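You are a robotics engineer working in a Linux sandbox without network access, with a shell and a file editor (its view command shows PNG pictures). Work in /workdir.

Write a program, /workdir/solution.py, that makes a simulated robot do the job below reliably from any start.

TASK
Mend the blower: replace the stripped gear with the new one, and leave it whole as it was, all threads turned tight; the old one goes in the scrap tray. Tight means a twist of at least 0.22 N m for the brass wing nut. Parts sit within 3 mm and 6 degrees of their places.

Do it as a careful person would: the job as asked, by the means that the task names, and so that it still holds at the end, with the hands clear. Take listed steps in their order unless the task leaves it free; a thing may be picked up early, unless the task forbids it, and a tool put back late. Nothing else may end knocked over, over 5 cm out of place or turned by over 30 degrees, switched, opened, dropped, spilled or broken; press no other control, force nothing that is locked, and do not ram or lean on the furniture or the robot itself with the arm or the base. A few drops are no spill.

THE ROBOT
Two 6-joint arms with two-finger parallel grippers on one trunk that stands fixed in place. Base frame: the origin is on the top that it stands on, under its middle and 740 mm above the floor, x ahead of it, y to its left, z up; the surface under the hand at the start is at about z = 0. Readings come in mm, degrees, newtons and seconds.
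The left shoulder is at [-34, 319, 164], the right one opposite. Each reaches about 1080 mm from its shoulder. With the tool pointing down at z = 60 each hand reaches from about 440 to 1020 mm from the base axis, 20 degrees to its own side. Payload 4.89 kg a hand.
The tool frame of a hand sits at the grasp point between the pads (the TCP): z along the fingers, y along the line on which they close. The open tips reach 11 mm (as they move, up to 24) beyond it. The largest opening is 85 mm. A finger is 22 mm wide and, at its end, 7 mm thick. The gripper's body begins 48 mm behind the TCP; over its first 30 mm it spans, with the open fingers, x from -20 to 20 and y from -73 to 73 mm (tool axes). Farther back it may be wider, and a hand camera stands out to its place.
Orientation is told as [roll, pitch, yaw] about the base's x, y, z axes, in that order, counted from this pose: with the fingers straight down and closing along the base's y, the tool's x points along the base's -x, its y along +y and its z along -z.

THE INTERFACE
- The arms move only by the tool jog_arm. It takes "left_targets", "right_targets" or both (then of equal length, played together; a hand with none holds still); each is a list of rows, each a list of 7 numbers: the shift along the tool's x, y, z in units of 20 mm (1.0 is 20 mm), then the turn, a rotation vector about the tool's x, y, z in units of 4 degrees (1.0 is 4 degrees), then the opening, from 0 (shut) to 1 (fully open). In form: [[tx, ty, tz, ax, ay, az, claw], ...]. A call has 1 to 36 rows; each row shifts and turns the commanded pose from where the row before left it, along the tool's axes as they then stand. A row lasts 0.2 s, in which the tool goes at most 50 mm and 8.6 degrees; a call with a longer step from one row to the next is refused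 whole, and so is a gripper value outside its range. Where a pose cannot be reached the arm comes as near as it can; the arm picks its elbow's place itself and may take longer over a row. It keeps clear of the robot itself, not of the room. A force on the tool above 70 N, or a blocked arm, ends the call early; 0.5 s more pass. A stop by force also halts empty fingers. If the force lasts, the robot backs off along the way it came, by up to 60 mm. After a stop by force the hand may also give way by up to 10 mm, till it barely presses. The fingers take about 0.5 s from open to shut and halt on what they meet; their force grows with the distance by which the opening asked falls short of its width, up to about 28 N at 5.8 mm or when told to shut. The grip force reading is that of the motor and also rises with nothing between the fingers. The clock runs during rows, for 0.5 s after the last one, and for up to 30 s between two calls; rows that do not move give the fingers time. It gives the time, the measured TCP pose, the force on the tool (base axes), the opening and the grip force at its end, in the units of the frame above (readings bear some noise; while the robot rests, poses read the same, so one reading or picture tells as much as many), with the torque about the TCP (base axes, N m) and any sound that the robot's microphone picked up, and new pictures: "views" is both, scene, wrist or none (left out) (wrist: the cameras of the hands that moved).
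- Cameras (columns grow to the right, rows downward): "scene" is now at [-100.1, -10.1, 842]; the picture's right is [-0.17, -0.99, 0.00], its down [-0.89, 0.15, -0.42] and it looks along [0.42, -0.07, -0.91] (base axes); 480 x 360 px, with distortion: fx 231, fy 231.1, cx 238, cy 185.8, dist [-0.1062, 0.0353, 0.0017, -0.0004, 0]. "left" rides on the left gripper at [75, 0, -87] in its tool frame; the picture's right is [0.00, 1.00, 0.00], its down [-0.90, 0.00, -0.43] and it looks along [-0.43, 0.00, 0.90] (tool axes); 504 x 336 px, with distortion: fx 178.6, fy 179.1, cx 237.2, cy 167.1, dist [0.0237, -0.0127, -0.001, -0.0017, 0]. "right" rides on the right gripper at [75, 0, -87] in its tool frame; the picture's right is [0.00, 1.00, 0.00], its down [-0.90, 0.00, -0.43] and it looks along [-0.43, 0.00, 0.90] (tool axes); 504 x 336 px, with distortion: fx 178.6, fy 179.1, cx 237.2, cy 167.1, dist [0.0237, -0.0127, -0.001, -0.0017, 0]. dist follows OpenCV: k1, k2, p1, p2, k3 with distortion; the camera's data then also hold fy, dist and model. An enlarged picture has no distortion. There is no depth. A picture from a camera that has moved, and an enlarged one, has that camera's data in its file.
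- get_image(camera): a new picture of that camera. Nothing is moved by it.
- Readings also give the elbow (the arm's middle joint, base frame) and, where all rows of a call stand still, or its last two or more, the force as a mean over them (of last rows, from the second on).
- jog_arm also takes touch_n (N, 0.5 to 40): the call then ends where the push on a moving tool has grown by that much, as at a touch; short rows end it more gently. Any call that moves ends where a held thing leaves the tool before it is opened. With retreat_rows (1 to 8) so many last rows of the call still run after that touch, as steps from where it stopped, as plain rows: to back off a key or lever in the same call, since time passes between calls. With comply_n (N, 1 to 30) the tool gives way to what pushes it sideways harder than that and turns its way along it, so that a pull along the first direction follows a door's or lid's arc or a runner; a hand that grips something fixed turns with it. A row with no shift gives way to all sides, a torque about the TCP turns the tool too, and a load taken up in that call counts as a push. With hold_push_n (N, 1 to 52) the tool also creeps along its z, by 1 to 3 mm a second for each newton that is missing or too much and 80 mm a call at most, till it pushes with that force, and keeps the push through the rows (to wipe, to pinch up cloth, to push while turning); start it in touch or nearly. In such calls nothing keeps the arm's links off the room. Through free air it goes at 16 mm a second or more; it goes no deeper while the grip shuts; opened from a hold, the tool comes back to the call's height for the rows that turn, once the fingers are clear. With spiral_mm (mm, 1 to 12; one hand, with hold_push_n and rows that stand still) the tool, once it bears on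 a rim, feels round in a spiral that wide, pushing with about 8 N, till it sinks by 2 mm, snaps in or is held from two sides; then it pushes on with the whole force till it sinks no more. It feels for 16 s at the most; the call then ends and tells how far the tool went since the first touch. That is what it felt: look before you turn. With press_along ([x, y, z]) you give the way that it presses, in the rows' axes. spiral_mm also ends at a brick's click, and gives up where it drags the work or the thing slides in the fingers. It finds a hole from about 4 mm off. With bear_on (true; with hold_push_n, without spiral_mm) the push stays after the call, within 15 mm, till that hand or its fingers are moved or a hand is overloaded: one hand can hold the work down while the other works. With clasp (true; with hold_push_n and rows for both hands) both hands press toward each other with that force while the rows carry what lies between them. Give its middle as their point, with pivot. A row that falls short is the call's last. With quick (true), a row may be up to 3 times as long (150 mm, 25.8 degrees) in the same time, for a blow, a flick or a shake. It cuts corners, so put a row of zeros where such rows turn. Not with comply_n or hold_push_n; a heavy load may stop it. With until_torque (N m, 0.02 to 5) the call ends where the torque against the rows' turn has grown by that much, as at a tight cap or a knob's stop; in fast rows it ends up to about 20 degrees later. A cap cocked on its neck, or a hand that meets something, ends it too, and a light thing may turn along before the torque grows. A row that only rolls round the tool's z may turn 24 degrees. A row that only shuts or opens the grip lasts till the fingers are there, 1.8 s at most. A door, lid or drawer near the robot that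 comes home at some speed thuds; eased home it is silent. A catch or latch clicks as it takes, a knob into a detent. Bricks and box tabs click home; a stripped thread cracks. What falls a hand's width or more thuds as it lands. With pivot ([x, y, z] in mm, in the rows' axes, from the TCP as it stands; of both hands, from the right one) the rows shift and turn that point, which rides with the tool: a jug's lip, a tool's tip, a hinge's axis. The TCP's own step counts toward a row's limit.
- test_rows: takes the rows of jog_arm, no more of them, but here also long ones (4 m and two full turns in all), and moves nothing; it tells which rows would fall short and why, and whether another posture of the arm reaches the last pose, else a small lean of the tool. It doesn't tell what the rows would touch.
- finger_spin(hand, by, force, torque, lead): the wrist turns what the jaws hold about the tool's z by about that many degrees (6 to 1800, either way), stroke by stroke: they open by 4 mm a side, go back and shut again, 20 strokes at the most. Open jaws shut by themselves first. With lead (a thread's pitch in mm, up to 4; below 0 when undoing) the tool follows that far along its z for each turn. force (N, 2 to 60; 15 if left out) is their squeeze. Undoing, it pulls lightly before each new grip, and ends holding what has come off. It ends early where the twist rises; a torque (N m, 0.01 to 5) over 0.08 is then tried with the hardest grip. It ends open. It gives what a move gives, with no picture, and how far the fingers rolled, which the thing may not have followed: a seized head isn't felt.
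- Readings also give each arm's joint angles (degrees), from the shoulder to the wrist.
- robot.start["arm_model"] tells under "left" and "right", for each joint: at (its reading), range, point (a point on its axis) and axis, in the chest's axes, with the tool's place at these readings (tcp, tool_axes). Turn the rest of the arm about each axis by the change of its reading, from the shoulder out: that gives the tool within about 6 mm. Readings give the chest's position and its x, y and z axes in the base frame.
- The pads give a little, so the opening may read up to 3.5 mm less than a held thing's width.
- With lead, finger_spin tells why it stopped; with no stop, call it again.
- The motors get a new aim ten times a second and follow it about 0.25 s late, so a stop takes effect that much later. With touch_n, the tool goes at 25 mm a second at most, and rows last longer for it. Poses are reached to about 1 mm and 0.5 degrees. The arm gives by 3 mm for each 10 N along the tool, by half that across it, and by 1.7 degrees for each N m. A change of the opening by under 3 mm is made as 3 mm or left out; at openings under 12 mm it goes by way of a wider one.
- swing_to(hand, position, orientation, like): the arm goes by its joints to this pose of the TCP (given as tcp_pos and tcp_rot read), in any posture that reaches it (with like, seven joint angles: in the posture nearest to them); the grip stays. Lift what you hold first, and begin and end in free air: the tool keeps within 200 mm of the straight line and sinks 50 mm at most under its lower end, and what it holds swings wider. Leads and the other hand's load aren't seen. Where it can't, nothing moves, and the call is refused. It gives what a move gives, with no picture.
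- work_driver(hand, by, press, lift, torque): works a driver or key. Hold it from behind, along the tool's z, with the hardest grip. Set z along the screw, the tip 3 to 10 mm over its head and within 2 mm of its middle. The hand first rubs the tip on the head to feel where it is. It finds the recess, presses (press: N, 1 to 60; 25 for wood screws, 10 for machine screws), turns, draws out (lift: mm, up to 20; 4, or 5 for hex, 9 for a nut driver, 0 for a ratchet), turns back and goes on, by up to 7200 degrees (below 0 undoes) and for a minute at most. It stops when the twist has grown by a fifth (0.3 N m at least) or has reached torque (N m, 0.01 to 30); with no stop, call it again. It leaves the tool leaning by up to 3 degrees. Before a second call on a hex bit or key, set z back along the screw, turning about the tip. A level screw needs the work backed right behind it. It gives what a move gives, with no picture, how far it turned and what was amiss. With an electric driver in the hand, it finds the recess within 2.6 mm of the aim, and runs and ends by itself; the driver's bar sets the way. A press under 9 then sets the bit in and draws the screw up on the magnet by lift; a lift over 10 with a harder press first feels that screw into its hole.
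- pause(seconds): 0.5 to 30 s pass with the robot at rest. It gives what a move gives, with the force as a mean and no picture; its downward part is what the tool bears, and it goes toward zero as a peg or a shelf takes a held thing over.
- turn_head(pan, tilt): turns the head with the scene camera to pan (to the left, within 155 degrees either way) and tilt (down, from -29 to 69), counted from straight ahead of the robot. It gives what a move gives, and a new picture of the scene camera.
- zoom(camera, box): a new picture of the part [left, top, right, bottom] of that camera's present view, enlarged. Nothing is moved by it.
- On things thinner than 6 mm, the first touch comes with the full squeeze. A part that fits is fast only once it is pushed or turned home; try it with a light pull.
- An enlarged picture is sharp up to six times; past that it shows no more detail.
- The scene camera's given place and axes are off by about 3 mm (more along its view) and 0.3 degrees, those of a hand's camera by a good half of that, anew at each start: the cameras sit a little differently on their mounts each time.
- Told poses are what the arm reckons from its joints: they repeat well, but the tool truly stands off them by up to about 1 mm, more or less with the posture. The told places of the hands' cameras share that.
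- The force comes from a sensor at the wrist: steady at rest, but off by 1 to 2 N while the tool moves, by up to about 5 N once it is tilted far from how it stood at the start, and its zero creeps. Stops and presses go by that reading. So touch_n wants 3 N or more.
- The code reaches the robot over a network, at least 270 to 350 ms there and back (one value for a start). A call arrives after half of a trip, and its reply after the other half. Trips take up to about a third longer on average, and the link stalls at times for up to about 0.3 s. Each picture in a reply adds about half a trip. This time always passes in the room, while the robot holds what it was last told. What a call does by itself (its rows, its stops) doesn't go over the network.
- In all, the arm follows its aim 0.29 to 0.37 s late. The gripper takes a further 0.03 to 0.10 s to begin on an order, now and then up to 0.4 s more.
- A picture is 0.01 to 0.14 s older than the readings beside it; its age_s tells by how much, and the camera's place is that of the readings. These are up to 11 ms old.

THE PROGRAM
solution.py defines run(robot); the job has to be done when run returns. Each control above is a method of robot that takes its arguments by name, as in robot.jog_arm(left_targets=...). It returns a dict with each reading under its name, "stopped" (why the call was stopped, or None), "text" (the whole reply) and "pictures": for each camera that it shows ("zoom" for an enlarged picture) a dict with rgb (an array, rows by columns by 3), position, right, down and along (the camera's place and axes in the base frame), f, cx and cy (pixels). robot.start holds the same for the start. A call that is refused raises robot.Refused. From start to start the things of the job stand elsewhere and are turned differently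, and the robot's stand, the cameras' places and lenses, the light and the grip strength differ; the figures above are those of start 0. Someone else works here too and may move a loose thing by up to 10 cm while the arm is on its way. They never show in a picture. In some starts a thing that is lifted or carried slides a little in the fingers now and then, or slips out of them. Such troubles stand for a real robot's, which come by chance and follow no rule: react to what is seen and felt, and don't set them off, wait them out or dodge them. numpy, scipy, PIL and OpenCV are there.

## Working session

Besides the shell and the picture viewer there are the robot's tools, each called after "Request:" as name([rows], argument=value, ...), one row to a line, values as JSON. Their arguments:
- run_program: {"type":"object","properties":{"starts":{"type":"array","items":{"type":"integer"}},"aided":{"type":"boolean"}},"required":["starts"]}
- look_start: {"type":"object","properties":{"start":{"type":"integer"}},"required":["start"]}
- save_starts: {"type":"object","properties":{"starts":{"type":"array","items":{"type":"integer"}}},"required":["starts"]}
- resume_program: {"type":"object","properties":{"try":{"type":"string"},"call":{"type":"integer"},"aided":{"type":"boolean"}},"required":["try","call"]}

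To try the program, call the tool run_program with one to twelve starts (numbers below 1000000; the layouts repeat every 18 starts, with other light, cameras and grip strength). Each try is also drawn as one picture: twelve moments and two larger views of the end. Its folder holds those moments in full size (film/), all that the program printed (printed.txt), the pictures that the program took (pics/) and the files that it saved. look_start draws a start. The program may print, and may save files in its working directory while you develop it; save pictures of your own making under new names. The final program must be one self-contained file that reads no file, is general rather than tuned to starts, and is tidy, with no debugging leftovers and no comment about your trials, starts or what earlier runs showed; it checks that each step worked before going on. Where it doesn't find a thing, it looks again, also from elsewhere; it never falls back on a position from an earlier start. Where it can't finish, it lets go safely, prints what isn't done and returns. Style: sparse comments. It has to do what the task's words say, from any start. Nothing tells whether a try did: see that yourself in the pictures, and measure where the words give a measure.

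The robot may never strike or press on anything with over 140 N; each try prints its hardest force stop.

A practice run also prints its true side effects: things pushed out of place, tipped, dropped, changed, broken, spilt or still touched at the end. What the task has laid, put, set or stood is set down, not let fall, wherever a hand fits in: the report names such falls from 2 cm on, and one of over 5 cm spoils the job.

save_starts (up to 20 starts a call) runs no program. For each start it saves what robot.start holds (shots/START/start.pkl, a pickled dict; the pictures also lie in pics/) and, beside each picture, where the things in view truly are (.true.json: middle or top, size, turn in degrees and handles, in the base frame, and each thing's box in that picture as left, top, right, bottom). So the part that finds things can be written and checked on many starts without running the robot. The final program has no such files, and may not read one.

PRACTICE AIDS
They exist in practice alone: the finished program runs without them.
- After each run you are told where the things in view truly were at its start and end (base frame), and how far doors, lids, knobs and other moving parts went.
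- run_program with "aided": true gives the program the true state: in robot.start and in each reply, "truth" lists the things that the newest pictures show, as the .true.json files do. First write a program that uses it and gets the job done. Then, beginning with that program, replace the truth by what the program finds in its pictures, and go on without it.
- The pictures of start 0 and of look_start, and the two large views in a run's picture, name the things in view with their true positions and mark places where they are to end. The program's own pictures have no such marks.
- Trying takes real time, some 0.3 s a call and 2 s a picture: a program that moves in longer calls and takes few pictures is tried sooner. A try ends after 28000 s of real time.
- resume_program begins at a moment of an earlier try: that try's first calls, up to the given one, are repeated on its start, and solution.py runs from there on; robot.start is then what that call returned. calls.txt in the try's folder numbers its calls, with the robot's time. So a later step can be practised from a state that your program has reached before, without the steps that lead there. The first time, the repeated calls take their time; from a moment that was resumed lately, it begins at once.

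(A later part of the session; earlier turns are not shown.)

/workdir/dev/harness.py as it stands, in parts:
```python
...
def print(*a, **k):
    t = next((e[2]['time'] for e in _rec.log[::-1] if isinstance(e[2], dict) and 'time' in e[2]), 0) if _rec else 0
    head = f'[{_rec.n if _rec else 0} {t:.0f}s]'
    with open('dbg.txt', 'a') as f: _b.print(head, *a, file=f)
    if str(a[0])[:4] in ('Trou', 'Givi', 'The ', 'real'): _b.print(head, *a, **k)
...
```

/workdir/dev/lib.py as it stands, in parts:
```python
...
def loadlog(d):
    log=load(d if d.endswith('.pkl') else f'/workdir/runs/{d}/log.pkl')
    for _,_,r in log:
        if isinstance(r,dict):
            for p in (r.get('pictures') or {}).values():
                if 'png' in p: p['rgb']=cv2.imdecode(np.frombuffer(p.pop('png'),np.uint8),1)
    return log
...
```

```bash
cd /workdir; for d in runs/019_* runs/020_*; do echo "$(basename $d)"; grep -a "gripped cover\|held cover\|lowered cover\|Trouble" $d/dbg.txt | cut -c1-170; done | head -190
```

```text
019_start11
[109 257s]   gripped cover 26.0 [-0.5  1.3  1.3] [-0.31 -0.07 -0.03] [ 0.03  0.61 -0.15 -0.1  -0.3   0.04]
[112 262s]   held cover [ 0.23 -0.04 -0.06 -0.01  0.1  -0.06] 0.68 0 0 0 26.0
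[116 274s]   held cover [-0.09 -0.05  0.07 -0.05  0.03  0.04] 0.67 0 0 0 26.0
[133 314s] Trouble: the stripped gear has slid in the fingers.
[137 328s] Trouble DROP stripped gear [-211.   10.   15.]
[139 331s] Trouble: the stripped gear has slipped out.
[208 487s]   gripped cover 26.0 [ 0.  -0.4  0.5] [-0.05 -0.09 -0.03] [-0.02 -0.5  -0.23  0.06  0.24 -0.03]
[210 489s]   held cover [-0.12 -0.11  0.42 -0.12 -0.37  0.06] 0.66 0 0 0 26.0
[217 505s]   held cover [0.01 0.09 0.03 0.08 0.   0.01] 0.63 0 0 0 26.0
[219 516s]   lowered cover 0.38 [ 0.1  0.  -1. ] [-0.04 -0.01  0.01] [ 0.31  0.05 -0.38  0.11 -0.15  0.1 ]
019_start2
[97 242s]   gripped cover 26.0 [0.9 0.3 0.4] [ 0.04  0.23 -0.04] [ 0.29 -0.66 -0.44 -0.    0.18 -0.09]
[97 242s] Trouble DROP cover [ 0.  1. 82.]
[102 250s]   held cover [ 0.18  1.05  0.49  0.12 -0.42  0.06] 0.7 0 0 0 26.0
[105 256s]   held cover [ 0.01  0.08 -0.03  0.09 -0.03 -0.05] 0.7 0 0 0 26.0
[150 360s] Trouble DROP new gear [ 0.  0. 89.]
[163 394s] Trouble: the new gear does not go on.
[166 399s] Trouble: the new gear has slipped out.
[227 529s]   gripped cover 26.0 [-0.2 -0.2 -0.1] [ 0.16 -0.04  0.01] [-0.02  0.47  0.06 -0.18  0.23  0.  ]
[229 531s]   held cover [ 0.55  1.04  0.1   0.13 -0.67  0.06] 0.72 0 0 0 26.0
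[235 542s]   held cover [-0.05  0.12  0.09  0.21  0.05 -0.01] 0.69 0 0 0 26.0
[240 557s]   lowered cover -0.04 [ 1.  0. -2.] [0.03 0.13 0.02] [ 0.56  0.14  0.04  0.15 -0.47  0.17]
[329 786s] Trouble DROP crank [-49. 111. 128.]
[331 789s] Trouble: the crank has slipped out.
[370 990s] Trouble: the crank is not where it was.
[405 1174s] Trouble: the crank is not where it was.
019_start22
[115 284s]   gripped cover 26.0 [-0.7  0.1  0.1] [ 0.07 -0.1   0.01] [ 0.45  0.28 -0.01 -0.18  0.1   0.38]
[118 290s]   held cover [-0.99 -0.81  3.54  0.34 -0.09  0.08] 0.68 0 0 0 26.0
[120 293s] Trouble DROP cover [  56. -133.  205.]
[122 297s] Trouble: the cover has slipped out.
[140 356s] Trouble: the stripped gear does not come off.
[156 391s] Trouble DROP stripped gear [-150. -170.  141.]
[158 395s] Trouble: the stripped gear has slipped out.
[261 688s]   gripped cover 26.0 [-0.1  1.1  2.2] [-0.51  0.12 -0.01] [-0.36  0.01 -0.42 -0.14 -0.05  0.11]
[263 690s]   held cover [ 0.02 -0.77  0.49  0.36 -0.41 -0.04] 0.73 0 0 0 26.0
[269 701s]   held cover [-0.18 -0.07  0.13 -0.07  0.23  0.12] 0.66 0 0 0 26.0
[273 714s]   lowered cover 0.36 [ 0.   0.9 -2.7] [-0.05 -0.07  0.  ] [ 0.59 -0.37 -0.36  0.08 -0.18  0.25]
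[357 932s] Trouble DROP crank [-18. 232.  87.]
[359 935s] Trouble: the crank has slipped out.
019_start25
[95 232s]   gripped cover 25.9 [ 0.1  0.1 -0.4] [-0.08  0.03  0.02] [-0.46  0.26  0.15  0.08 -0.28  0.32]
[98 237s]   held cover [ 1.31 -0.04 -0.82  0.06  0.15 -0.01] 0.68 0 0 0 25.9
[101 245s]   held cover [-0.27 -0.03  0.18 -0.04  0.11  0.03] 0.78 0 0 0 25.9
[102 247s] Trouble: the cover has slipped out.
[135 337s] Trouble: the stripped gear has slipped out.
[274 862s] Trouble DROP new gear [333.  -5.  42.]
[276 866s] Trouble: the new gear has slipped out.
[297 935s] Trouble: the new gear is not where it was.
[316 990s] Trouble: the new gear has slipped out.
[363 1112s]   gripped cover 25.9 [0.8 0.9 1.8] [-0.06  0.37 -0.05] [ 0.    0.23 -0.6   0.13 -0.2  -0.26]
[365 1114s]   held cover [-0.17 -0.08  0.35 -0.06  0.18  0.23] 0.78 0 0 0 25.9
[371 1124s]   held cover [ 0.3   0.05 -0.26 -0.04 -0.22 -0.1 ] 0.7 0 0 0 25.9
[374 1132s]   lowered cover 43.09 [ 1.2  0.4 -1.5] [-0.12  0.13  0.02] [ -0.35   0.11 -43.09   0.09  -0.27  -0.06]
[376 1136s]   lowered cover 38.79 [ 1.   0.6 -1.1] [-0.15  0.12  0.01] [ -0.35   0.12 -38.79  -0.21   0.13  -0.06]
[378 1143s]   lowered cover 28.09 [ 1.7  0.  -1.7] [-0.09  0.22  0.  ] [  1.45  -0.16 -28.09  -0.81   0.42   0.34]
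[380 1150s]   lowered cover 27.29 [ 1.3  0.  -1.8] [-0.03  0.17  0.  ] [  1.58   0.18 -27.29  -0.81   0.42   0.44]
[382 1156s]   lowered cover 26.79 [ 1.5 -0.1 -1.4] [0.07 0.27 0.01] [  1.81   0.03 -26.79  -1.01  -0.07  -0.16]
[384 1163s]   lowered cover 26.19 [ 1.4 -0.6 -0.8] [0.12 0.22 0.  ] [  1.79   0.12 -26.19  -0.81  -0.17  -0.16]
[384 1163s] Trouble: the cover does not go on.
[409 1233s]   gripped cover 25.9 [2.2 0.1 0.1] [-0.06  0.18 -0.02] [ 0.17  0.38  0.24 -0.08 -0.19 -0.06]
[411 1235s]   held cover [-0.47  0.03 -0.38  0.23  0.19  0.2 ] 0.78 0 0 0 25.9
[417 1246s]   held cover [ 0.24 -0.04 -0.16 -0.14 -0.14 -0.16] 0.68 0 0 0 25.9
[419 1252s]   lowered cover 42.83 [ 1.  -0.4 -1.8] [-0.02  0.13  0.02] [ -0.15   0.61 -42.83  -0.03  -0.08  -0.22]
[421 1256s]   lowered cover 38.53 [ 1.   0.1 -1.5] [0.   0.19 0.01] [ -0.03   0.53 -38.53  -0.03  -0.48  -0.12]
[423 1264s]   lowered cover 28.23 [ 1.5  0.  -1.4] [-0.06  0.23  0.01] [  1.89   0.24 -28.24  -0.53  -0.18  -0.12]
[425 1270s]   lowered cover 27.23 [ 1.6 -0.5 -1.2] [0.04 0.21 0.02] [  1.65   0.39 -27.23  -0.83  -0.18  -0.12]
[427 1277s]   lowered cover 26.93 [ 1.3 -0.4 -1.4] [0.07 0.19 0.  ] [  2.23   0.52 -26.93  -0.53  -0.68  -0.03]
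[429 1283s]   lowered cover 26.53 [ 1.5 -0.6 -1.1] [0.1  0.22 0.01] [  2.19   0.72 -26.53  -0.73  -0.58   0.07]
[429 1283s] Trouble: the cover does not go on.
[451 1348s] Trouble: the cover is not where it was.
[467 1376s]   gripped cover 25.9 [0.6 0.  0.1] [-0.09  0.05 -0.02] [ 0.18  0.88  0.61  0.23 -0.07  0.12]
[469 1378s]   held cover [-0.33 -0.06 -0.69  0.01  0.12  0.11] 0.72 0 0 0 25.9
[475 1390s]   held cover [ 0.37 -0.01  2.56 -0.08 -0.42 -0.07] 0.67 0 0 0 25.9
[478 1401s]   lowered cover 0.84 [ 1.   0.3 -2.1] [-0.11  0.13  0.01] [ 0.74  0.59 -0.84 -0.21 -0.13 -0.22]
[501 1441s] Trouble DROP wing nut [ -0.  -0. 121.]
[515 1476s] Trouble: the wing nut does not go on.
[516 1477s] Trouble: the wing nut has slipped out.
019_start35
[103 259s]   gripped cover 26.0 [0.3 1.1 2.7] [0.11 0.17 0.01] [ 0.17  0.58 -0.36 -0.01 -0.12 -0.28]
[106 264s]   held cover [ 1.   -0.03  0.15 -0.12 -0.26  0.12] 0.63 0 0 0 26.0
[109 270s]   held cover [-0.13  0.    0.1   0.04  0.09  0.06] 0.7 0 0 0 26.0
[110 272s] Trouble DROP cover [262. -80.  79.]
[112 275s] Trouble: the cover has slipped out.
[134 337s] Trouble DROP stripped gear [ -0.   0. 111.]
[136 340s] Trouble: the stripped gear has slipped out.
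[192 484s] Trouble DROP new gear [ 0.  0. 91.]
[205 517s] Trouble: the new gear does not go on.
[206 519s] Trouble: the new gear has slipped out.
[278 689s]   gripped cover 26.0 [-0.2  0.3 -0.2] [-0.18  0.02 -0.01] [-0.31  0.58 -0.15 -0.3  -0.22 -0.04]
[280 691s]   held cover [ 0.14  0.05  0.58  0.21 -0.02  0.02] 0.69 0 0 0 26.0
[286 702s]   held cover [ 0.08  0.06 -0.14  0.03 -0.05 -0.  ] 0.64 0 0 0 26.0
[289 709s]   lowered cover 42.8 [ 1.  -0.2 -2.4] [-0.03  0.13  0.  ] [ -0.47   0.48 -42.8    0.09  -0.05  -0.05]
[291 713s]   lowered cover 38.2 [ 0.   0.8 -2.7] [-0.13  0.02  0.  ] [ -0.08   0.15 -38.2    0.09  -0.25  -0.05]
[293 721s]   lowered cover 27.9 [ 0.5  0.5 -3.1] [-0.12  0.06  0.01] [  1.31   1.42 -27.89   0.19  -0.05  -0.35]
[295 728s]   lowered cover 27.1 [ 0.4  0.3 -1.6] [-0.03  0.09  0.01] [  1.57   1.09 -27.09   0.29  -0.35  -0.45]
[297 734s]   lowered cover 26.7 [ 0.6  0.  -2.2] [ 0.    0.13 -0.01] [  1.67   1.39 -26.69   0.59  -0.35  -0.15]
[299 740s]   lowered cover 25.9 [ 1.   0.7 -2.1] [-0.03  0.25 -0.01] [  1.71   1.1  -25.89   0.49  -0.25  -0.45]
[299 740s] Trouble: the cover does not go on.
[324 810s]   gripped cover 26.0 [ 0.7  1.5 -1. ] [-0.27  0.05  0.01] [ 0.61  0.06 -0.3   0.28 -0.02  0.24]
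[326 813s]   held cover [-0.09 -0.13  0.23 -0.37 -0.32 -0.08] 0.66 0 0 0 26.0
[332 823s]   held cover [-0.05  0.    0.   -0.01  0.11  0.03] 0.62 0 0 0 26.0
[334 829s]   lowered cover 41.91 [ 0.7  0.4 -2.9] [-0.08  0.1  -0.01] [  0.26   0.11 -41.91   0.16   0.1   -0.22]
[336 834s]   lowered cover 16.71 [ 0.8  1.3 -3.4] [-0.15  0.05  0.01] [  0.27   0.06 -16.71   0.16   0.1   -0.22]
[338 841s]   lowered cover 0.51 [ 0.4  1.5 -3.2] [-0.23  0.03  0.  ] [ 0.9   1.52 -0.51 -0.04 -0.4  -0.32]
019_start4
[91 228s] Trouble DROP wing nut [-201.  120.  100.]
[93 232s] Trouble: the wing nut has slipped out.
[114 284s]   gripped cover 25.9 [-0.7 -0.4 -0.2] [ 0.1  -0.26  0.03] [ 0.16 -0.27 -0.5   0.29  0.06 -0.2 ]
[117 289s]   held cover [ 0.46  0.76  0.04 -0.54 -0.12  0.23] 0.76 0 0 0 25.9
[120 294s]   held cover [ 0.05  0.16  0.06  0.05  0.01 -0.13] 0.69 0 0 0 25.9
[141 340s] Trouble DROP stripped gear [-164. -197.    6.]
[172 405s] Trouble DROP new gear [  3.  20. 143.]
[174 408s] Trouble: the new gear has slipped out.
[245 594s]   gripped cover 25.9 [-1.  -1.6 -0.4] [ 0.27 -0.13  0.05] [ 0.13  0.14  0.14 -0.02 -0.32 -0.13]
[247 596s]   held cover [ 1.03  0.92 -0.34 -0.26  0.11  0.16] 0.69 0 0 0 25.9
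[253 607s]   held cover [-0.18 -0.01  6.41  0.13  0.68  0.04] 0.78 0 0 0 25.9
[256 615s]   lowered cover 41.85 [-0.9 -0.7 -1.3] [ 0.03 -0.11 -0.03] [ -1.53  -0.93 -41.83  -0.07   0.32   0.04]
[258 619s]   lowered cover 26.75 [-0.6 -0.5 -3.3] [ 0.06 -0.11 -0.01] [ -1.04  -0.07 -26.74  -0.27   0.32   0.14]
[260 635s]   lowered cover 22.85 [-1.  -0.4 -2.9] [ 0.08 -0.29  0.09] [ -0.49  -0.56 -22.85   0.07  -0.67   2.04]
[262 642s]   lowered cover 21.65 [-2.  -0.7 -2.6] [ 0.16 -0.41  0.12] [ -0.65  -0.32 -21.64   0.17  -0.57   2.14]
[264 660s]   lowered cover 17.35 [ 0.6  0.3 -3.3] [ 0.09 -0.19  0.08] [  1.23  -0.59 -17.37   0.38  -1.37   2.15]
[266 667s]   lowered cover 1.85 [-1.  -0.9 -2.3] [ 0.2  -0.29  0.25] [ 1.52 -0.98 -1.87  0.08 -1.77  1.85]
019_start7
[91 212s] Trouble DROP wing nut [-104.  154.  135.]
[93 216s] Trouble: the wing nut has slipped out.
[110 263s]   gripped cover 26.0 [-1.3  2.3  7.2] [0.34 0.16 0.05] [ 0.21  0.01 -0.1  -0.32  0.05  0.04]
[113 268s]   held cover [ 0.08 -0.08 -0.75  0.11 -0.3   0.12] 0.67 0 0 0 26.0
[116 275s]   held cover [ 0.06  0.09  0.08  0.11  0.1  -0.11] 0.75 0 0 0 26.0
[119 282s] Trouble DROP cover [-250.  311.   13.]
[121 286s] Trouble: the cover has slipped out.
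[157 378s] Trouble DROP stripped gear [-465.   86.   90.]
[159 381s] Trouble: the stripped gear has slipped out.
[224 575s] Trouble DROP new gear [234.  -5. 216.]
[226 579s] Trouble: the new gear has slipped out.
[271 684s]   gripped cover 26.0 [ 0.2  0.3 -0.2] [-0.14 -0.06 -0.06] [-0.23  0.29  0.4   0.08  0.08 -0.02]
[273 686s]   held cover [-0.12 -0.03 -0.59 -0.08 -0.18  0.05] 0.76 0 0 0 26.0
[279 695s]   held cover [-0.08 -0.09  0.05 -0.06  0.03  0.14] 0.66 0 0 0 26.0
[281 706s]   lowered cover 0.83 [ 0.8  0.  -1.8] [0.06 0.15 0.  ] [-0.55  0.25 -0.83 -0.09 -0.13  0.17]
019_start9
[35 68s] Trouble DROP crank [-67.  19. 167.]
[37 71s] Trouble: the crank has slipped out.
[113 364s] Trouble DROP wing nut [  1.   0. 164.]
[115 368s] Trouble: the wing nut has slipped out.
[156 464s]   gripped cover 25.9 [-0.9  0.   0. ] [ 0.06 -0.16  0.03] [ 0.39  0.38  0.47  0.02 -0.31 -0.01]
[159 469s]   held cover [-0.81  0.18 -0.26  0.16  0.34 -0.11] 0.76 0 0 0 25.9
[162 477s]   held cover [-0.08  0.05 -0.01  0.02 -0.01 -0.01] 0.64 0 0 0 25.9
[236 640s]   gripped cover 25.9 [-0.6  1.7 -0.3] [-0.3   0.07 -0.07] [ 0.43 -0.19  0.08  0.1  -0.35  0.38]
[238 642s]   held cover [-0.13 -0.09 -0.54 -0.09  0.15  0.02] 0.8 0 0 0 25.9
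[244 656s]   held cover [-0.04  0.03 -0.02  0.05  0.11 -0.06] 0.79 0 0 0 25.9
[247 668s]   lowered cover 0.54 [-0.1  1.1 -2.3] [-0.11 -0.07  0.01] [-0.32 -0.43 -0.54  0.1  -0.05  0.08]
020_start216
[101 237s]   gripped cover 25.8 [-0.4 -0.2  0.3] [-0.07  0.   -0.01] [-0.19 -0.17  0.02 -0.13 -0.    0.14]
[104 242s]   held cover [-0.06 -0.28 -0.69  0.17 -0.15  0.1 ] 0.73 0 0 0 25.8
[107 250s]   held cover [-0.19 -0.03  0.14  0.19  0.08  0.08] 0.78 0 0 0 25.8
[168 381s]   gripped cover 25.8 [-1.4  0.7  2.5] [-0.02  0.17 -0.03] [-0.41  0.51 -0.01  0.29  0.17 -0.4 ]
[170 383s]   held cover [ 0.09 -0.34  0.09  0.04 -0.16  0.36] 0.77 0 0 0 25.8
[176 393s]   held cover [ 0.14 -0.1  -0.2  -0.26 -0.11 -0.07] 0.73 0 0 0 25.8
[179 405s]   lowered cover 0.68 [-0.6  0.  -2.3] [-0.07 -0.1   0.  ] [ 0.46  0.29 -0.67 -0.07 -0.22 -0.41]
020_start217
[106 270s]   gripped cover 26.0 [-2.9 -1.3  0. ] [-0.15  0.04  0.06] [ 0.14  0.4   0.05 -0.18 -0.06  0.08]
[109 276s]   held cover [ 0.32  0.64 -0.29  0.07 -0.13 -0.11] 0.75 0 0 0 26.0
[112 284s]   held cover [ 0.14  0.11  0.06  0.19 -0.04 -0.02] 0.71 0 0 0 26.0
[145 356s] Trouble: the new gear is not where it was.
[184 433s]   gripped cover 26.0 [-0.5 -0.1  0.1] [-0.06 -0.16  0.01] [ 0.13  0.36  0.11  0.21 -0.04  0.19]
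[186 435s]   held cover [ 0.32  0.55  0.07 -0.19 -0.08 -0.1 ] 0.71 0 0 0 26.0
[192 448s]   held cover [ 0.01 -0.03  0.08 -0.04  0.1   0.03] 0.73 0 0 0 26.0
[194 459s]   lowered cover 0.68 [-0.1 -1.  -1.8] [ 0.1  -0.02  0.04] [-0.7   0.61 -0.68  0.04 -0.09 -0.2 ]
020_start219
[101 248s]   gripped cover 26.0 [-0.1  0.8  0. ] [-0.18  0.09 -0.04] [-0.39 -0.14 -0.57  0.01 -0.21  0.09]
[102 251s] Trouble: the cover does not come off.
[128 360s]   gripped cover 26.0 [-0.7  1.9  3.6] [ 0.   -0.04  0.03] [ 0.13 -0.21 -0.12 -0.17 -0.1  -0.17]
[131 366s]   held cover [-0.1   0.22  0.12 -0.07  0.18  0.23] 0.73 0 0 0 26.0
[134 373s]   held cover [-0.02  0.03  0.    0.4   0.05  0.19] 0.76 0 0 0 26.0
[202 524s]   gripped cover 26.0 [-0.6  0.4  3.8] [0.19 0.33 0.06] [ 0.04  0.52 -0.07 -0.07 -0.18 -0.19]
[204 526s]   held cover [-0.36  0.22  0.38  0.26  0.22  0.26] 0.75 0 0 0 26.0
[210 536s]   held cover [ 0.06 -0.    0.03 -0.33 -0.06 -0.18] 0.72 0 0 0 26.0
[215 548s]   lowered cover 15.62 [ 0.8 -0.1 -2.7] [-0.05  0.04 -0.01] [  0.18  -0.41 -15.62   0.09   0.12  -0.13]
[217 552s]   lowered cover 13.22 [ 0.   0.2 -1.5] [-0.04 -0.03  0.  ] [ -0.33  -0.23 -13.22   0.09   0.12  -0.13]
[219 557s]   lowered cover -0.38 [-0.1  0.4 -2.5] [-0.11 -0.01 -0.01] [ 0.29  0.03  0.38 -0.01 -0.98 -0.13]
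020_start220
[97 253s]   gripped cover 26.0 [ 0.2 -0.5  2.3] [-0.21  0.13 -0.04] [-0.25  0.35 -0.28 -0.19 -0.24  0.09]
[100 258s]   held cover [ 0.48 -0.28  0.61  0.29 -0.39  0.12] 0.63 0 0 0 26.0
[103 264s]   held cover [-0.11 -0.   -0.02 -0.01  0.03 -0.02] 0.65 0 0 0 26.0
[167 415s]   gripped cover 26.0 [-0.3 -0.6  1.1] [0.22 0.22 0.01] [ 0.03 -0.37  0.36 -0.   -0.11 -0.31]
[169 417s]   held cover [-0.15 -0.16 -0.12  0.08 -0.48  0.18] 0.7 0 0 0 26.0
[175 429s]   held cover [ 0.06 -0.05  0.02 -0.    0.22  0.03] 0.66 0 0 0 26.0
[178 441s]   lowered cover 0.17 [ 0.  -1.  -1.3] [ 0.17 -0.03 -0.01] [-0.11  0.08 -0.17  0.1   0.07  0.07]
020_start222
```

```bash
cd /workdir; python - <<'E'
import sys; sys.path.insert(0,'/workdir/dev')
from lib import *
for d,ks in (('020_start219',[100,101,102,103,104,128,129,130,214,215,216,217,218,219]),('020_start228',[101,102,103,105,106,107])):
    log=loadlog(d); print(d)
    for k in ks:
        n,a,r=log[k]
        if n=='jog_arm':
            h=[x for x in a if x.endswith('targets')][0]; s=h.split('_')[0]
            print(k,len(a[h]),{x:v for x,v in a.items() if x!=h},r['time'],r[s+'_tcp_pos'],r[s+'_tcp_rot'],r[s+'_ft_force'],r[s+'_moment'],r[s+'_finger_gap'],r['stopped'])
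        else: print(k,n)
E
for d in runs/020_*; do echo "$(basename $d)"; grep -a "lowered cover" $d/dbg.txt | cut -c1-170; done
```

```text
020_start219
100 2 {} 246.5 [175.9, -44.0, 113.4] [-0.1, -0.1, -86.8] [0.2, 0.5, 0.3] [-0.05, 0.02, 0.0] 47.2 None
101 1 {} 248.0 [175.8, -44.0, 113.4] [-0.1, -0.2, -86.8] [-0.1, 0.8, 0.0] [-0.18, 0.09, -0.04] 26.0 None
102 14 {'touch_n': 15} 251.2 [175.6, -42.9, 155.2] [-0.1, 0.2, -86.8] [0.3, 2.5, -6.4] [0.12, 0.06, -0.01] 13.2 stopped in row 12 (left hand): the force on the tool changed by as much as was asked; the commanded pose now lies on the row's line, as far along as the tool got
103 1 {} 253.1 [175.7, -43.1, 155.3] [0.0, 0.2, -86.8] [0.2, 0.2, 0.4] [-0.02, 0.03, 0.01] 23.5 None
104 18 {'touch_n': 25} 257.7 [176.1, -43.5, 240.9] [-0.1, -0.3, -86.8] [0.0, -0.1, 0.4] [0.03, 0.01, -0.02] 23.5 None
128 1 {} 360.2 [176.1, -43.8, 112.8] [0.1, -0.1, -85.9] [-0.7, 1.9, 3.6] [0.0, -0.04, 0.03] 26.0 None
129 14 {'touch_n': 15} 364.0 [175.7, -43.7, 175.2] [0.0, -0.1, -85.9] [0.5, 0.3, -2.7] [-0.09, 0.06, -0.02] 26.0 None
130 3 {} 365.6 [175.6, -43.4, 197.2] [0.0, -0.1, -85.9] [-0.3, 0.1, -2.6] [-0.08, -0.05, -0.01] 26.0 None
214 2 {} 542.2 [175.2, -42.9, 177.1] [-0.1, -0.1, -86.6] [0.3, 0.1, -2.1] [-0.06, 0.05, 0.0] 26.0 None
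215 36 {'touch_n': 6} 548.4 [174.9, -43.1, 128.9] [-0.2, 0.0, -86.6] [0.8, -0.1, -2.7] [-0.05, 0.04, -0.01] 26.0 stopped in row 27 (left hand): the force on the tool changed by as much as was asked; the commanded pose now lies on the row's line, as far along as the tool got
216 3 {'hold_push_n': 8, 'press_along': [-0.0, 0.003490651415223732, 0.9999939076577904]} 550.0 [175.1, -43.6, 127.0] [-0.1, 0.4, -86.5] [-0.2, 0.1, 3.7] [0.23, 0.08, 0.03] 26.0 None
217 12 {'touch_n': 6} 551.5 [175.1, -43.6, 126.5] [-0.2, 0.0, -86.6] [0.0, 0.2, -1.5] [-0.04, -0.03, 0.0] 26.0 stopped in row 3 (left hand): the force on the tool changed by as much as was asked; the commanded pose now lies on the row's line, as far along as the tool got
218 3 {'hold_push_n': 8, 'press_along': [-0.0, 0.003490651415223732, 0.9999939076577904], 'spiral_mm': 3} 555.5 [175.4, -42.8, 112.9] [-0.1, -1.0, -86.6] [-0.2, 1.0, -2.3] [-0.19, -0.04, 0.0] 26.0 stopped in row 3 (left hand): it sank and bears again, or is held from two sides; the commanded pose is now the measured one
219 5 {'touch_n': 6} 556.9 [175.3, -43.0, 112.9] [-0.1, -1.1, -86.6] [-0.1, 0.4, -2.5] [-0.11, -0.01, -0.01] 26.0 stopped in row 3 (left hand): the force on the tool changed by as much as was asked; the commanded pose now lies on the row's line, as far along as the tool got
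020_start228
101 1 {} 261.2 [232.8, -190.9, 114.0] [0.2, 0.1, -54.5] [0.7, 1.3, 4.3] [-0.31, 0.01, 0.07] 26.0 None
102 14 {'touch_n': 15} 265.0 [232.4, -190.5, 175.5] [0.2, 0.0, -54.5] [-0.1, -0.6, -2.9] [0.05, -0.08, 0.0] 26.0 None
103 3 {} 266.6 [232.6, -190.5, 197.7] [0.2, 0.0, -54.5] [-0.3, -0.5, -2.7] [0.02, -0.11, 0.0] 26.0 None
105 test_rows
106 28 {} 274.2 [607.3, 198.4, 124.0] [0.4, 0.7, -0.1] [-0.3, 0.0, 0.3] [0.0, -0.06, 0.0] 0.0 stopped in row 27 (left hand): the held thing left the tool; the commanded pose is now the measured one
107 1 {} 275.6 [607.0, 198.5, 123.8] [0.4, 0.7, -0.1] [-0.3, 0.1, 0.0] [0.0, -0.06, 0.0] 10.1 None
020_start216
[179 405s]   lowered cover 0.68 [-0.6  0.  -2.3] [-0.07 -0.1   0.  ] [ 0.46  0.29 -0.67 -0.07 -0.22 -0.41]
020_start217
[194 459s]   lowered cover 0.68 [-0.1 -1.  -1.8] [ 0.1  -0.02  0.04] [-0.7   0.61 -0.68  0.04 -0.09 -0.2 ]
020_start219
[215 548s]   lowered cover 15.62 [ 0.8 -0.1 -2.7] [-0.05  0.04 -0.01] [  0.18  -0.41 -15.62   0.09   0.12  -0.13]
[217 552s]   lowered cover 13.22 [ 0.   0.2 -1.5] [-0.04 -0.03  0.  ] [ -0.33  -0.23 -13.22   0.09   0.12  -0.13]
[219 557s]   lowered cover -0.38 [-0.1  0.4 -2.5] [-0.11 -0.01 -0.01] [ 0.29  0.03  0.38 -0.01 -0.98 -0.13]
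020_start220
[178 441s]   lowered cover 0.17 [ 0.  -1.  -1.3] [ 0.17 -0.03 -0.01] [-0.11  0.08 -0.17  0.1   0.07  0.07]
020_start222
[187 443s]   lowered cover 0.88 [ 0.6  0.  -2.3] [-0.01  0.09  0.  ] [ 0.59  0.33 -0.88 -0.04 -0.13 -0.47]
020_start223
[207 466s]   lowered cover 0.42 [-0.1  0.  -1.8] [-0.07  0.01 -0.01] [-0.59  0.11 -0.42 -0.1   0.19 -0.01]
020_start226
[212 477s]   lowered cover -0.08 [-0.1  0.1 -1.8] [-0.08 -0.04  0.  ] [-0.44 -0.04  0.08  0.13 -0.21  0.04]
020_start227
[202 488s]   lowered cover 8.99 [-0.5 -1.8 -4.6] [ 0.14 -0.04  0.02] [-0.64  0.09 -8.99  0.27  0.37 -0.2 ]
[204 492s]   lowered cover -1.51 [-0.6 -0.9 -2.8] [ 0.07 -0.07  0.01] [-0.51  0.08  1.51  0.17  0.57 -0.2 ]
020_start228
[181 453s]   lowered cover 1.0 [ 0.7 -0.1 -2. ] [-0.01 -0.09  0.  ] [ 0.25 -0.09 -0.99  0.01 -0.12  0.45]
020_start230
[232 577s]   lowered cover 0.26 [ 0.  -0.8 -1.8] [ 0.06 -0.04  0.  ] [ 0.6   0.05 -0.25  0.   -0.12 -0.16]
020_start232
[167 386s]   lowered cover 0.7 [ 0.1  0.3 -1.7] [-0.08 -0.02  0.02] [ 0.16 -0.48 -0.7  -0.01 -0.33  0.14]
020_start233
[177 396s]   lowered cover 0.71 [-0.8  0.1 -1.3] [-0.04 -0.13  0.03] [-0.    0.1  -0.71 -0.18 -0.16  0.23]
```

```bash
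cd /workdir; cat src/b_shapes.py src/d_kinematics.py src/e_vision.py
```

```text
# ---------------------------------------------------------------- shapes

def ring(r, z, x=0.0, y=0.0, n=24):
    a = np.arange(n) * 2 * np.pi / n
    return np.c_[x + r * np.cos(a), y + r * np.sin(a), np.full(n, float(z))]


def outline(x0, x1, y0, y1, z, r=0.0):
    """A rectangle with rounded corners."""
    points = []
    for k, (x, y) in enumerate([(x1 - r, y1 - r), (x0 + r, y1 - r), (x0 + r, y0 + r), (x1 - r, y0 + r)]):
        for a in np.radians(90 * k + (np.linspace(0, 90, 5) if r else np.zeros(1))):
            points.append([x + r * np.cos(a), y + r * np.sin(a), z])
    return np.array(points)


class Shape:
    """Convex solids and drawn lines, with the edges that a camera can see of them."""

    def __init__(self):
        self.edges = np.zeros((0, 13))
        self.solids = []
        self.corners = np.zeros((0, 3))

    def _edges(self, a, b, n1, n2, crease):
        rows = np.c_[a, b, np.broadcast_to(n1, a.shape), np.broadcast_to(n2, a.shape), np.broadcast_to(crease, len(a))]
        self.edges = np.vstack([self.edges, rows])

    def solid(self, low, high, foot=True, top=True, sides=True):
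        low, high = np.array(low, float), np.array(high, float)
        middle = (low.mean(0) + high.mean(0)) / 2
        low2, high2 = np.roll(low, -1, 0), np.roll(high, -1, 0)
        walls = unit(np.cross(low2 - low + high2 - high, high - low))
        walls *= np.sign(np.sum(walls * (low - middle), 1))[:, None]
        planes = [np.c_[walls, np.sum(walls * low, 1)]]
        for rim, rim2, drawn in ((low, low2, foot), (high, high2, top)):
            cap = unit(np.cross(rim, rim2).sum(0))
            cap *= np.sign(cap @ (rim[0] - middle))
            planes.append([[*cap, cap @ rim[0]]])
            if drawn is not None:
                self._edges(rim, rim2, walls, cap, drawn)
        if sides:
            before = np.roll(walls, 1, 0)
            self._edges(low, high, walls, before, np.sum(walls * before, 1) < 0.8)
        self.solids.append(np.vstack(planes))
        self.corners = np.vstack([self.corners, low, high])
        return self

    def box(self, x0, x1, y0, y1, z0, z1, r=0.0, **drawn):
        return self.solid(outline(x0, x1, y0, y1, z0, r), outline(x0, x1, y0, y1, z1, r), **drawn)

    def round(self, r0, z0, r1, z1, x=0.0, y=0.0, **drawn):
        return self.solid(ring(r0, z0, x, y), ring(r1, z1, x, y), **drawn)

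    def barrel(self, profile, x):
        """A smooth round body, from its radii and heights."""
        for k, (low, high) in enumerate(zip(profile, profile[1:])):
            self.round(*low, *high, x, foot=None if k else True, top=True if high is profile[-1] else None)
            if k:
                rim = ring(*low, x)
                self._edges(rim, np.roll(rim, -1, 0), self.solids[-2][:-2, :3], self.solids[-1][:-2, :3], False)
        return self

    def line(self, points, normal=UP, closed=True):
        points = np.array(points, float)
        ends = np.roll(points, -1, 0)
        n = len(points) - (not closed)
        self._edges(points[:n], ends[:n], np.array(normal, float), np.array(normal, float), True)
        self.corners = np.vstack([self.corners, points])
        return self

    def add(self, other, T=np.eye(4), drawn=True):
        R = T[:3, :3]
        if drawn:
            e = other.edges
            self._edges(apply(T, e[:, :3]), apply(T, e[:, 3:6]), e[:, 6:9] @ R.T, e[:, 9:12] @ R.T, e[:, 12])
        for planes in other.solids:
            normals = planes[:, :3] @ R.T
            self.solids.append(np.c_[normals, planes[:, 3] + normals @ T[:3, 3]])
        self.corners = np.vstack([self.corners, apply(T, other.corners)])
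        return self

    def hides(self, points, eye, grown=-0.25):
        hidden = np.zeros(len(points), bool)
        rays = eye - points
        for planes in self.solids:
            depth = planes[:, 3] + grown - points @ planes[:, :3].T
            slope = rays @ planes[:, :3].T
            t = depth / np.where(np.abs(slope) < 1e-9, 1e-9, slope)
            enter = np.where(slope <= -1e-9, t, 0).max(1)
            leave = np.where(slope > -1e-9, t, 1).min(1)
            hidden |= np.maximum(enter, 0) < np.minimum(leave, 1)
        return hidden

    def heights(self, spots):
        """How high the solids reach over those spots."""
        top = np.zeros(len(spots))
        for planes in self.solids:
            under = planes[:, 2] < -1e-6
            levels = (planes[:, 3] - spots @ planes[:, :2].T) / np.where(under, planes[:, 2], np.maximum(planes[:, 2], 1e-6))
            roof = levels[:, ~under].min(1)
            top = np.where(roof > levels[:, under].max(1), np.maximum(top, roof), top)
        return top

    def depth(self, points):
        """How deep the points reach into the solids or the table; below zero, they keep off by about that much."""
        return max([-points[:, 2].min(), *((planes[:, 3] - points @ planes[:, :3].T).min(1).max() for planes in self.solids)])

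    def dots(self, apart):
        """Points along all edges."""
        return np.vstack([np.linspace(e[:3], e[3:6], int(norm(e[3:6] - e[:3]) / apart) + 1, endpoint=False) for e in self.edges])

    def seen_from(self, eye, count):
        """About so many points on the edges that are in sight, and their directions."""
        e = self.edges
        to_eye = unit(eye - (e[:, :3] + e[:, 3:6]) / 2)
        f1, f2 = np.sum(e[:, 6:9] * to_eye, 1), np.sum(e[:, 9:12] * to_eye, 1)
        keep = (f1 * f2 < 0) | ((e[:, 12] > 0) & (np.maximum(f1, f2) > 0.05))
        a, d = e[keep, :3], e[keep, 3:6] - e[keep, :3]
        if not keep.any():
            return a, d
        length = np.linalg.norm(np.cross(d, to_eye[keep]), axis=1)
        run = np.r_[0, np.cumsum(length)]
        at = (np.arange(count) + 0.5) / count * run[-1]
        k = np.clip(np.searchsorted(run, at) - 1, 0, len(a) - 1)
        points = a[k] + d[k] * ((at - run[k]) / length[k])[:, None]
        shown = ~self.hides(points, eye)
        return points[shown], unit(d[k])[shown]


# ---------------------------------------------------------------- the arms' geometry

UPPER, FORE, WRIST, ASIDE, TOOL = 425.0, 392.0, 100.0, 134.0, 242.1
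JOINTS = np.array([[-165, 165], [-90, 107], [20, 155], [-60, 265], [-172, 172]])
MAST = np.vstack([chain([0, 0, 0], [0, 0, 170], 48, 4), chain([-25, 0, 200], [-190, 0, 850], 35, 12),
                  chain([-110, -30, 850], [-110, 30, 850], 60, 2)])
HAND = np.vstack([chain([0, -42, -64], [0, 42, -64], 30, 3), chain([0, 0, -100], [0, 0, -262], 45, 5),
                  [[78, 0, -98, 30]]])
NO_LOAD = np.zeros((0, 4))


def finger_balls(gap):
    return np.array([[x, side * (gap / 2 + y), z, r] for side in (-1, 1)
                     for x, y, z, r in ((-6, 3.5, 17, 6), (6, 3.5, 17, 6), (0, 4, 0, 12), (0, 10, -25, 16))])


class Linkage:
    """One arm in its elbow-up posture. The left arm is the mirror image of the right."""

    def __init__(self, base):
        self.base = np.array(base, float)
        self.side = -np.sign(base[1])
        self.mirror = np.diag([1.0, self.side, 1.0, 1.0])
        self.foot = chain([*base[:2], 20], self.base, 72, 4)

    def local(self, T):
        return self.mirror @ frame(*-self.base) @ T @ self.mirror

    def polar(self, T):
        """Swing of the arm, the wrist's distance and height, the tool's lean (2) and its roll."""
        L = self.local(T)
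        centre = L[:3, 3] - TOOL * L[:3, 2]
        radius = max(np.hypot(*centre[:2]), ASIDE + 1e-3)
        swing = wrap(np.degrees(np.arctan2(centre[1], centre[0]) - np.arcsin(ASIDE / radius)))
        R = (frame(yaw=-swing) @ L @ FLIP)[:3, :3]
        sideways, forward, turn = Rotation.from_matrix(R).as_euler('XYZ', degrees=True)[[0, 1, 2]]
        return np.array([swing, np.sqrt(radius ** 2 - ASIDE ** 2), centre[2], sideways, forward, -turn])

    def pose(self, polar):
        swing, out, height, sideways, forward, roll = polar
        lean = frame(roll=sideways) @ frame(pitch=forward) @ frame(yaw=-roll)
        L = frame(yaw=swing) @ frame(out, ASIDE, height) @ lean @ FLIP @ frame(z=TOOL)
        return frame(*self.base) @ self.mirror @ L @ self.mirror

    @staticmethod
    def posture(polar):
        """The angles of the joints that have limits, and the direction of the wrist's middle link."""
        swing, out, height, sideways, forward, roll = polar
        ahead = unit(np.cross([0, 1, 0], (frame(roll=sideways) @ frame(pitch=forward))[:3, 2]))
        x, z = out - WRIST * ahead[0], height - WRIST * ahead[2]
        bend = np.arccos(np.clip((x * x + z * z - UPPER ** 2 - FORE ** 2) / (2 * UPPER * FORE), -1, 1))
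        rise = np.arctan2(x, z) - np.arctan2(FORE * np.sin(bend), UPPER + FORE * np.cos(bend))
        return np.r_[swing, np.degrees([rise, bend, rise + bend + np.arctan2(ahead[2], ahead[0])]), roll], ahead

    def slack(self, polar):
        """How far (degrees) the joints are inside their limits."""
        angles = self.posture(polar)[0]
        return min((angles - JOINTS[:, 0]).min(), (JOINTS[:, 1] - angles).min())

    def links(self, polar):
        """Balls round the links from the shoulder to the wrist."""
        (swing, rise, *_), ahead = self.posture(polar)
        y, centre = np.array([0, 1.0, 0]), np.array([polar[1], ASIDE, polar[2]])
        elbow, wrist = UPPER * frame(pitch=rise)[:3, 2], centre - WRIST * ahead - ASIDE * y
        balls = np.vstack([chain(60 * y, 152 * y, 62, 3), chain(138 * y, elbow + 138 * y, 54, 8)[1:],
                           chain(elbow + 150 * y, elbow, 60, 3), chain(elbow, wrist, 42, 9)[1:],
                           chain(wrist + 45 * y, wrist + ASIDE * y, 44, 2),
                           chain(wrist + ASIDE * y - 18 * ahead, centre, 44, 3)])
        balls[:, :3] = apply(frame(*self.base) @ self.mirror @ frame(yaw=swing), balls[:, :3])
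        return balls

    def sweep(self, first, last):
        """Balls round what the shoulder's housing passes between two swings."""
        a = np.radians(np.linspace(first, last, 20))
        return [*self.base, 62] + 152 * np.c_[-np.sin(a), self.side * np.cos(a), np.zeros((20, 2))]


def carried(T, balls):
    return np.c_[apply(T, balls[:, :3]), balls[:, 3]]


def room_between(a, b):
    return float((cdist(a[:, :3], b[:, :3]) - a[:, None, 3] - b[None, :, 3]).min())


# ---------------------------------------------------------------- finding shapes in pictures

class Picture:
    """A picture with its camera. mount is the camera's correction, shared by all its pictures."""

    def __init__(self, data, mount=np.zeros(6), screen=None):
        self.rgb, self.mount, self.screen = data['rgb'], mount, screen
        self.told = frame(*data['position'])
        self.told[:3, :3] = Rotation.from_matrix(np.c_[data['right'], data['down'], data['along']]).as_matrix()
        self.focal = float(data['f']), float(data.get('fy', data['f']))
        self.centre = float(data['cx']), float(data['cy'])
        self.lens = [float(k) for k in data.get('dist', [])]
        self.size = np.array(self.rgb.shape[1::-1])
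        log = np.log(self.rgb.astype(np.float32) + 15)
        layers = [log.mean(2), 1.5 * (log[..., 0] - log[..., 1]), 1.2 * (log[..., 2] - log[..., 1])]
        self.layers = cv2.GaussianBlur(np.dstack(layers), (0, 0), 0.9)

    @property
    def eye(self):
        return nudged(self.told, self.mount)

    def project(self, x, y, z):
        """Column and row of points in the camera's frame."""
        z = np.maximum(z, 1)
        x, y = x / z, y / z
        if any(self.lens):
            k1, k2, p1, p2 = self.lens[:4]
            x, y = np.clip(x, -2, 2), np.clip(y, -2, 2)
            r2 = x * x + y * y
            radial = 1 + k1 * r2 + k2 * r2 * r2
            x, y = x * radial + 2 * p1 * x * y + p2 * (r2 + 2 * x * x), y * radial + p1 * (r2 + 2 * y * y) + 2 * p2 * x * y
        return x * self.focal[0] + self.centre[0], y * self.focal[1] + self.centre[1]

    def pixels(self, points, eye=None):
        return np.stack(self.project(*np.moveaxis(apply(inv(self.eye if eye is None else eye), points), -1, 0)), -1)

    def shows(self, pixels, border=4):
        return np.all((pixels > border) & (pixels < self.size - 1 - border), axis=-1)

    def scale(self, point):
        """Pixels to a millimetre there."""
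        return self.focal[0] / max(apply(inv(self.eye), point)[2], 1.0)

    def trace(self, shape, pose, count, screened=True):
        """Points (in the shape's frame) on the edges in sight, with their pixels and the edges' normals."""
        eye = self.eye[:3, 3]
        points, along = shape.seen_from(apply(inv(pose), eye), count)
        pixels = self.pixels(apply(pose, points))
        tangent = unit(self.pixels(apply(pose, points + 0.1 * along)) - pixels)
        keep = np.ones(len(points), bool)
        if screened:
            keep = self.shows(pixels)
            if self.screen is not None:
                keep &= ~self.screen.hides(apply(pose, points), eye, grown=1.2)
        return points[keep], pixels[keep], tangent[keep] @ [[0, -1], [1, 0]]

    def crossings(self, pixels, normals, reach):
        """Where edges lie along the normals, and how plain they are (0 to 1)."""
        steps = np.arange(-reach - 2, reach + 3)
        line = pixels[:, None] + normals[:, None] * steps[None, :, None]
        profile = 0
        for aside in (-2, 0, 2):
            at = (line + aside * (normals @ [[0, 1], [-1, 0]])[:, None]).astype(np.float32)
            profile = profile + cv2.remap(self.layers, at, None, cv2.INTER_LINEAR, borderMode=cv2.BORDER_REPLICATE)
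        slope = np.linalg.norm(profile[:, 2:] - profile[:, :-2], axis=2) / 6
        a, b, c = slope[:, :-2], slope[:, 1:-1], slope[:, 2:]
        peak = (b > a) & (b >= c)
        return steps[2:-2] + peak * 0.5 * (a - c) / np.minimum(a - 2 * b + c, -1e-9), peak * plainness(b)

    def edge_maps(self, spread):
        """For each of eight directions, how much nearer an edge is than in the surroundings."""
        dx, dy = (cv2.Sobel(self.layers, cv2.CV_32F, *order, ksize=3) / 8 for order in ((1, 0), (0, 1)))
        xx, yy, xy = (dx * dx).sum(2), (dy * dy).sum(2), (dx * dy).sum(2)
        angle, slope = 0.5 * np.arctan2(2 * xy, xx - yy), np.sqrt(xx + yy)
        u, v = np.meshgrid(*(np.arange(n, dtype=np.float32) for n in self.size))
        edge = plainness(slope)
        for side in (-1, 1):
            edge *= slope >= cv2.remap(slope, u + side * np.cos(angle), v + side * np.sin(angle), cv2.INTER_LINEAR)
        maps = []
        for k in range(8):
            one = (edge * np.cos(angle - k * np.pi / 8) ** 12).astype(np.float32)
            near = np.minimum(cv2.GaussianBlur(one, (0, 0), spread) * 2.5 * spread, 1)
            maps.append(near - 0.7 * cv2.GaussianBlur(near, (0, 0), 3 * spread + 4))
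        maps = np.array(maps)
        maps[:, [0, -1]] = 0
        return maps


def plainness(slope):
    return slope ** 2 / (slope ** 2 + 0.015 ** 2) * np.minimum(1, (slope / 0.06) ** 0.3)


def evidence(picture, shape, pose):
    """The share of the shape's edges that the picture shows at this pose, beyond what chance gives."""
    _, pixels, normals = picture.trace(shape, pose, 400)
    if len(pixels) < 40:
        return 0.0
    slack = max(1.0, 0.3 * picture.scale(apply(pose, shape.corners.mean(0))))
    offsets, weights = picture.crossings(pixels, normals, int(9 * slack))
    hits = [(weights * np.exp(-0.5 * (offsets / slack - k) ** 2)).max(1).mean() for k in (0, -7, -4, 4, 7)]
    return float(hits[0] - np.mean(hits[1:]))


def fit(views, pose, doubt, start=2.0, about=np.eye(4), mount_doubt=None):
    """Lay the shapes' edges onto those in the pictures; views are pairs of a picture and a shape.

    doubt: how far (3 mm, 3 degrees) the pose may be off, along the axes of about (in the shape's frame).
    start: how far (mm) the edges may be off at first. With mount_doubt the camera's mount is found too.
    """
    spread = np.r_[doubt, mount_doubt if mount_doubt is not None else []]
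    mount, first = views[0][0].mount, views[0][0].mount.copy()
    prior, x = np.diag(1 / spread ** 2), np.zeros(len(spread))

    def placed(values):
        return nudged(pose @ about, values[:6]) @ inv(about)

    def project(picture, points, values):
        eye = nudged(picture.told, first + values[6:]) if mount_doubt is not None else None
        return picture.pixels(apply(placed(values), points), eye)

    scale = np.mean([p.scale(apply(pose, s.corners.mean(0))) for p, s in views])
    last = max(1.1, 0.22 * scale)
    for slack in np.r_[np.geomspace(np.clip(start * scale, 2 * last, 14), last, 7), last]:
        slopes, offsets, weights = [], [], []
        for picture, shape in views:
            points, pixels, normals = picture.trace(shape, placed(x), 450)
            if len(points) < 10:
                continue
            moved = [project(picture, points, x + 0.01 * e) - pixels for e in np.eye(len(x))]
            slopes.append(np.sum(np.array(moved) * normals, 2).T / 0.01)
            offset, weight = picture.crossings(pixels, normals, int(3 * slack) + 1)
            offsets.append(offset)
            weights.append(weight)
        if not slopes:
            break
        J, offsets, weights = np.vstack(slopes), np.vstack(offsets), np.vstack(weights)
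        step = np.zeros(len(x))
        for _ in range(6):
            share = weights * np.exp(-0.5 * ((offsets - (J @ step)[:, None]) / slack) ** 2)
            total = share.sum(1)
            aim = (share * offsets).sum(1) / np.maximum(total, 1e-9)
            JW = J.T * (total / (total + 0.15) * np.minimum(share.max(1) + 0.2, 1)) / (4 * slack ** 2)
            step = np.linalg.solve(JW @ J + prior, JW @ aim - prior @ x)
        x = x + step
        if mount_doubt is not None:
            mount[:] = first + x[6:]
    return placed(x)


ON_TABLE = np.array([8, 8, 0.3, 0.1, 0.1, 10])


def grid(centre, reach, step):
    axis = np.arange(-int(reach / step), int(reach / step) + 1) * step
    spots = np.stack(np.meshgrid(axis, axis), -1).reshape(-1, 2)
    return spots[np.linalg.norm(spots, axis=1) <= reach + 1e-6] + np.asarray(centre)[:2]


def matches(picture, maps, shape, attitude, shifts):
    """How well the shape's edges lie on those of the maps, for each shift of it."""
    centre = shifts.mean(0)
    points, _, normals = picture.trace(shape, frame(*centre) @ attitude, 120, screened=False)
    if not len(points):
        return np.zeros(len(shifts))
    seen = inv(picture.eye)
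    local = np.float32(apply(seen @ attitude, points).T)[:, None] + np.float32(seen[:3, :3] @ shifts.T)[..., None]
    u, v = picture.project(*local)
    turn = np.round(np.arctan2(normals[:, 1], normals[:, 0]) / np.pi * 8) % 8
    height = maps.shape[1]
    row = np.clip(v, 0, height - 1) + np.float32(turn * height)
    return cv2.remap(maps.reshape(8 * height, -1), u, row, cv2.INTER_NEAREST).mean(1)


def search(pictures, shape, spots, step, yaws, rest=np.eye(4), tries=4):
    """The pose on the table that the pictures bear out best, and its evidence."""
    middle = np.r_[spots.mean(0), apply(rest, shape.corners)[:, 2].mean()]
    shifts = np.c_[spots, np.zeros(len(spots))]
    patch = np.unique(np.round((spots - middle[:2]) / 90), axis=0, return_inverse=True)[1].ravel()
    scores = np.zeros((len(yaws), len(spots)))
    for picture in pictures:
        maps = picture.edge_maps(max(1.2, 0.6 * step * picture.scale(middle)))
        for (i, yaw), k in itertools.product(enumerate(yaws), range(patch.max() + 1)):
            scores[i, patch == k] += matches(picture, maps, shape, frame(yaw=yaw) @ rest, shifts[patch == k])
    found = []
    for _ in range(tries):
        i, k = np.unravel_index(scores.argmax(), scores.shape)
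        pose = fit([(picture, shape) for picture in pictures], frame(*spots[k], 0, yaws[i]) @ rest, ON_TABLE, 0.7 * step,
                   about=inv(rest))
        found.append((pose, np.mean([evidence(picture, shape, pose) for picture in pictures])))
        alike = np.abs(wrap(np.asarray(yaws) - yaws[i])) < 15
        scores[np.ix_(alike, np.linalg.norm(spots - spots[k], axis=1) < 2.5 * step)] = -2
    return max(found, key=lambda one: one[1])


def search_freely(pictures, shape, turns, shifts, step):
    """Likely poses, with their evidence, of a shape that may be turned in any of those ways."""
    maps = [picture.edge_maps(max(1.2, 0.6 * step * picture.scale(shifts.mean(0)))) for picture in pictures]
    leads = []
    for attitude in turns:
        above = shifts[shifts[:, 2] + apply(attitude, shape.corners)[:, 2].min() > -2 * step]
        if len(above):
            scores = sum(matches(picture, one, shape, attitude, above) for picture, one in zip(pictures, maps))
            leads.append((scores.max(), frame(*above[scores.argmax()]) @ attitude))
    views, about = [(picture, shape) for picture in pictures], frame(*shape.corners.mean(0))
    for _, pose in sorted(leads, key=lambda lead: -lead[0])[:24]:
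        for start in (step, step / 2):
            pose = fit(views, pose, [5, 5, 5, 10, 10, 10], start, about)
        yield pose, np.mean([evidence(picture, shape, pose) for picture in pictures])
```

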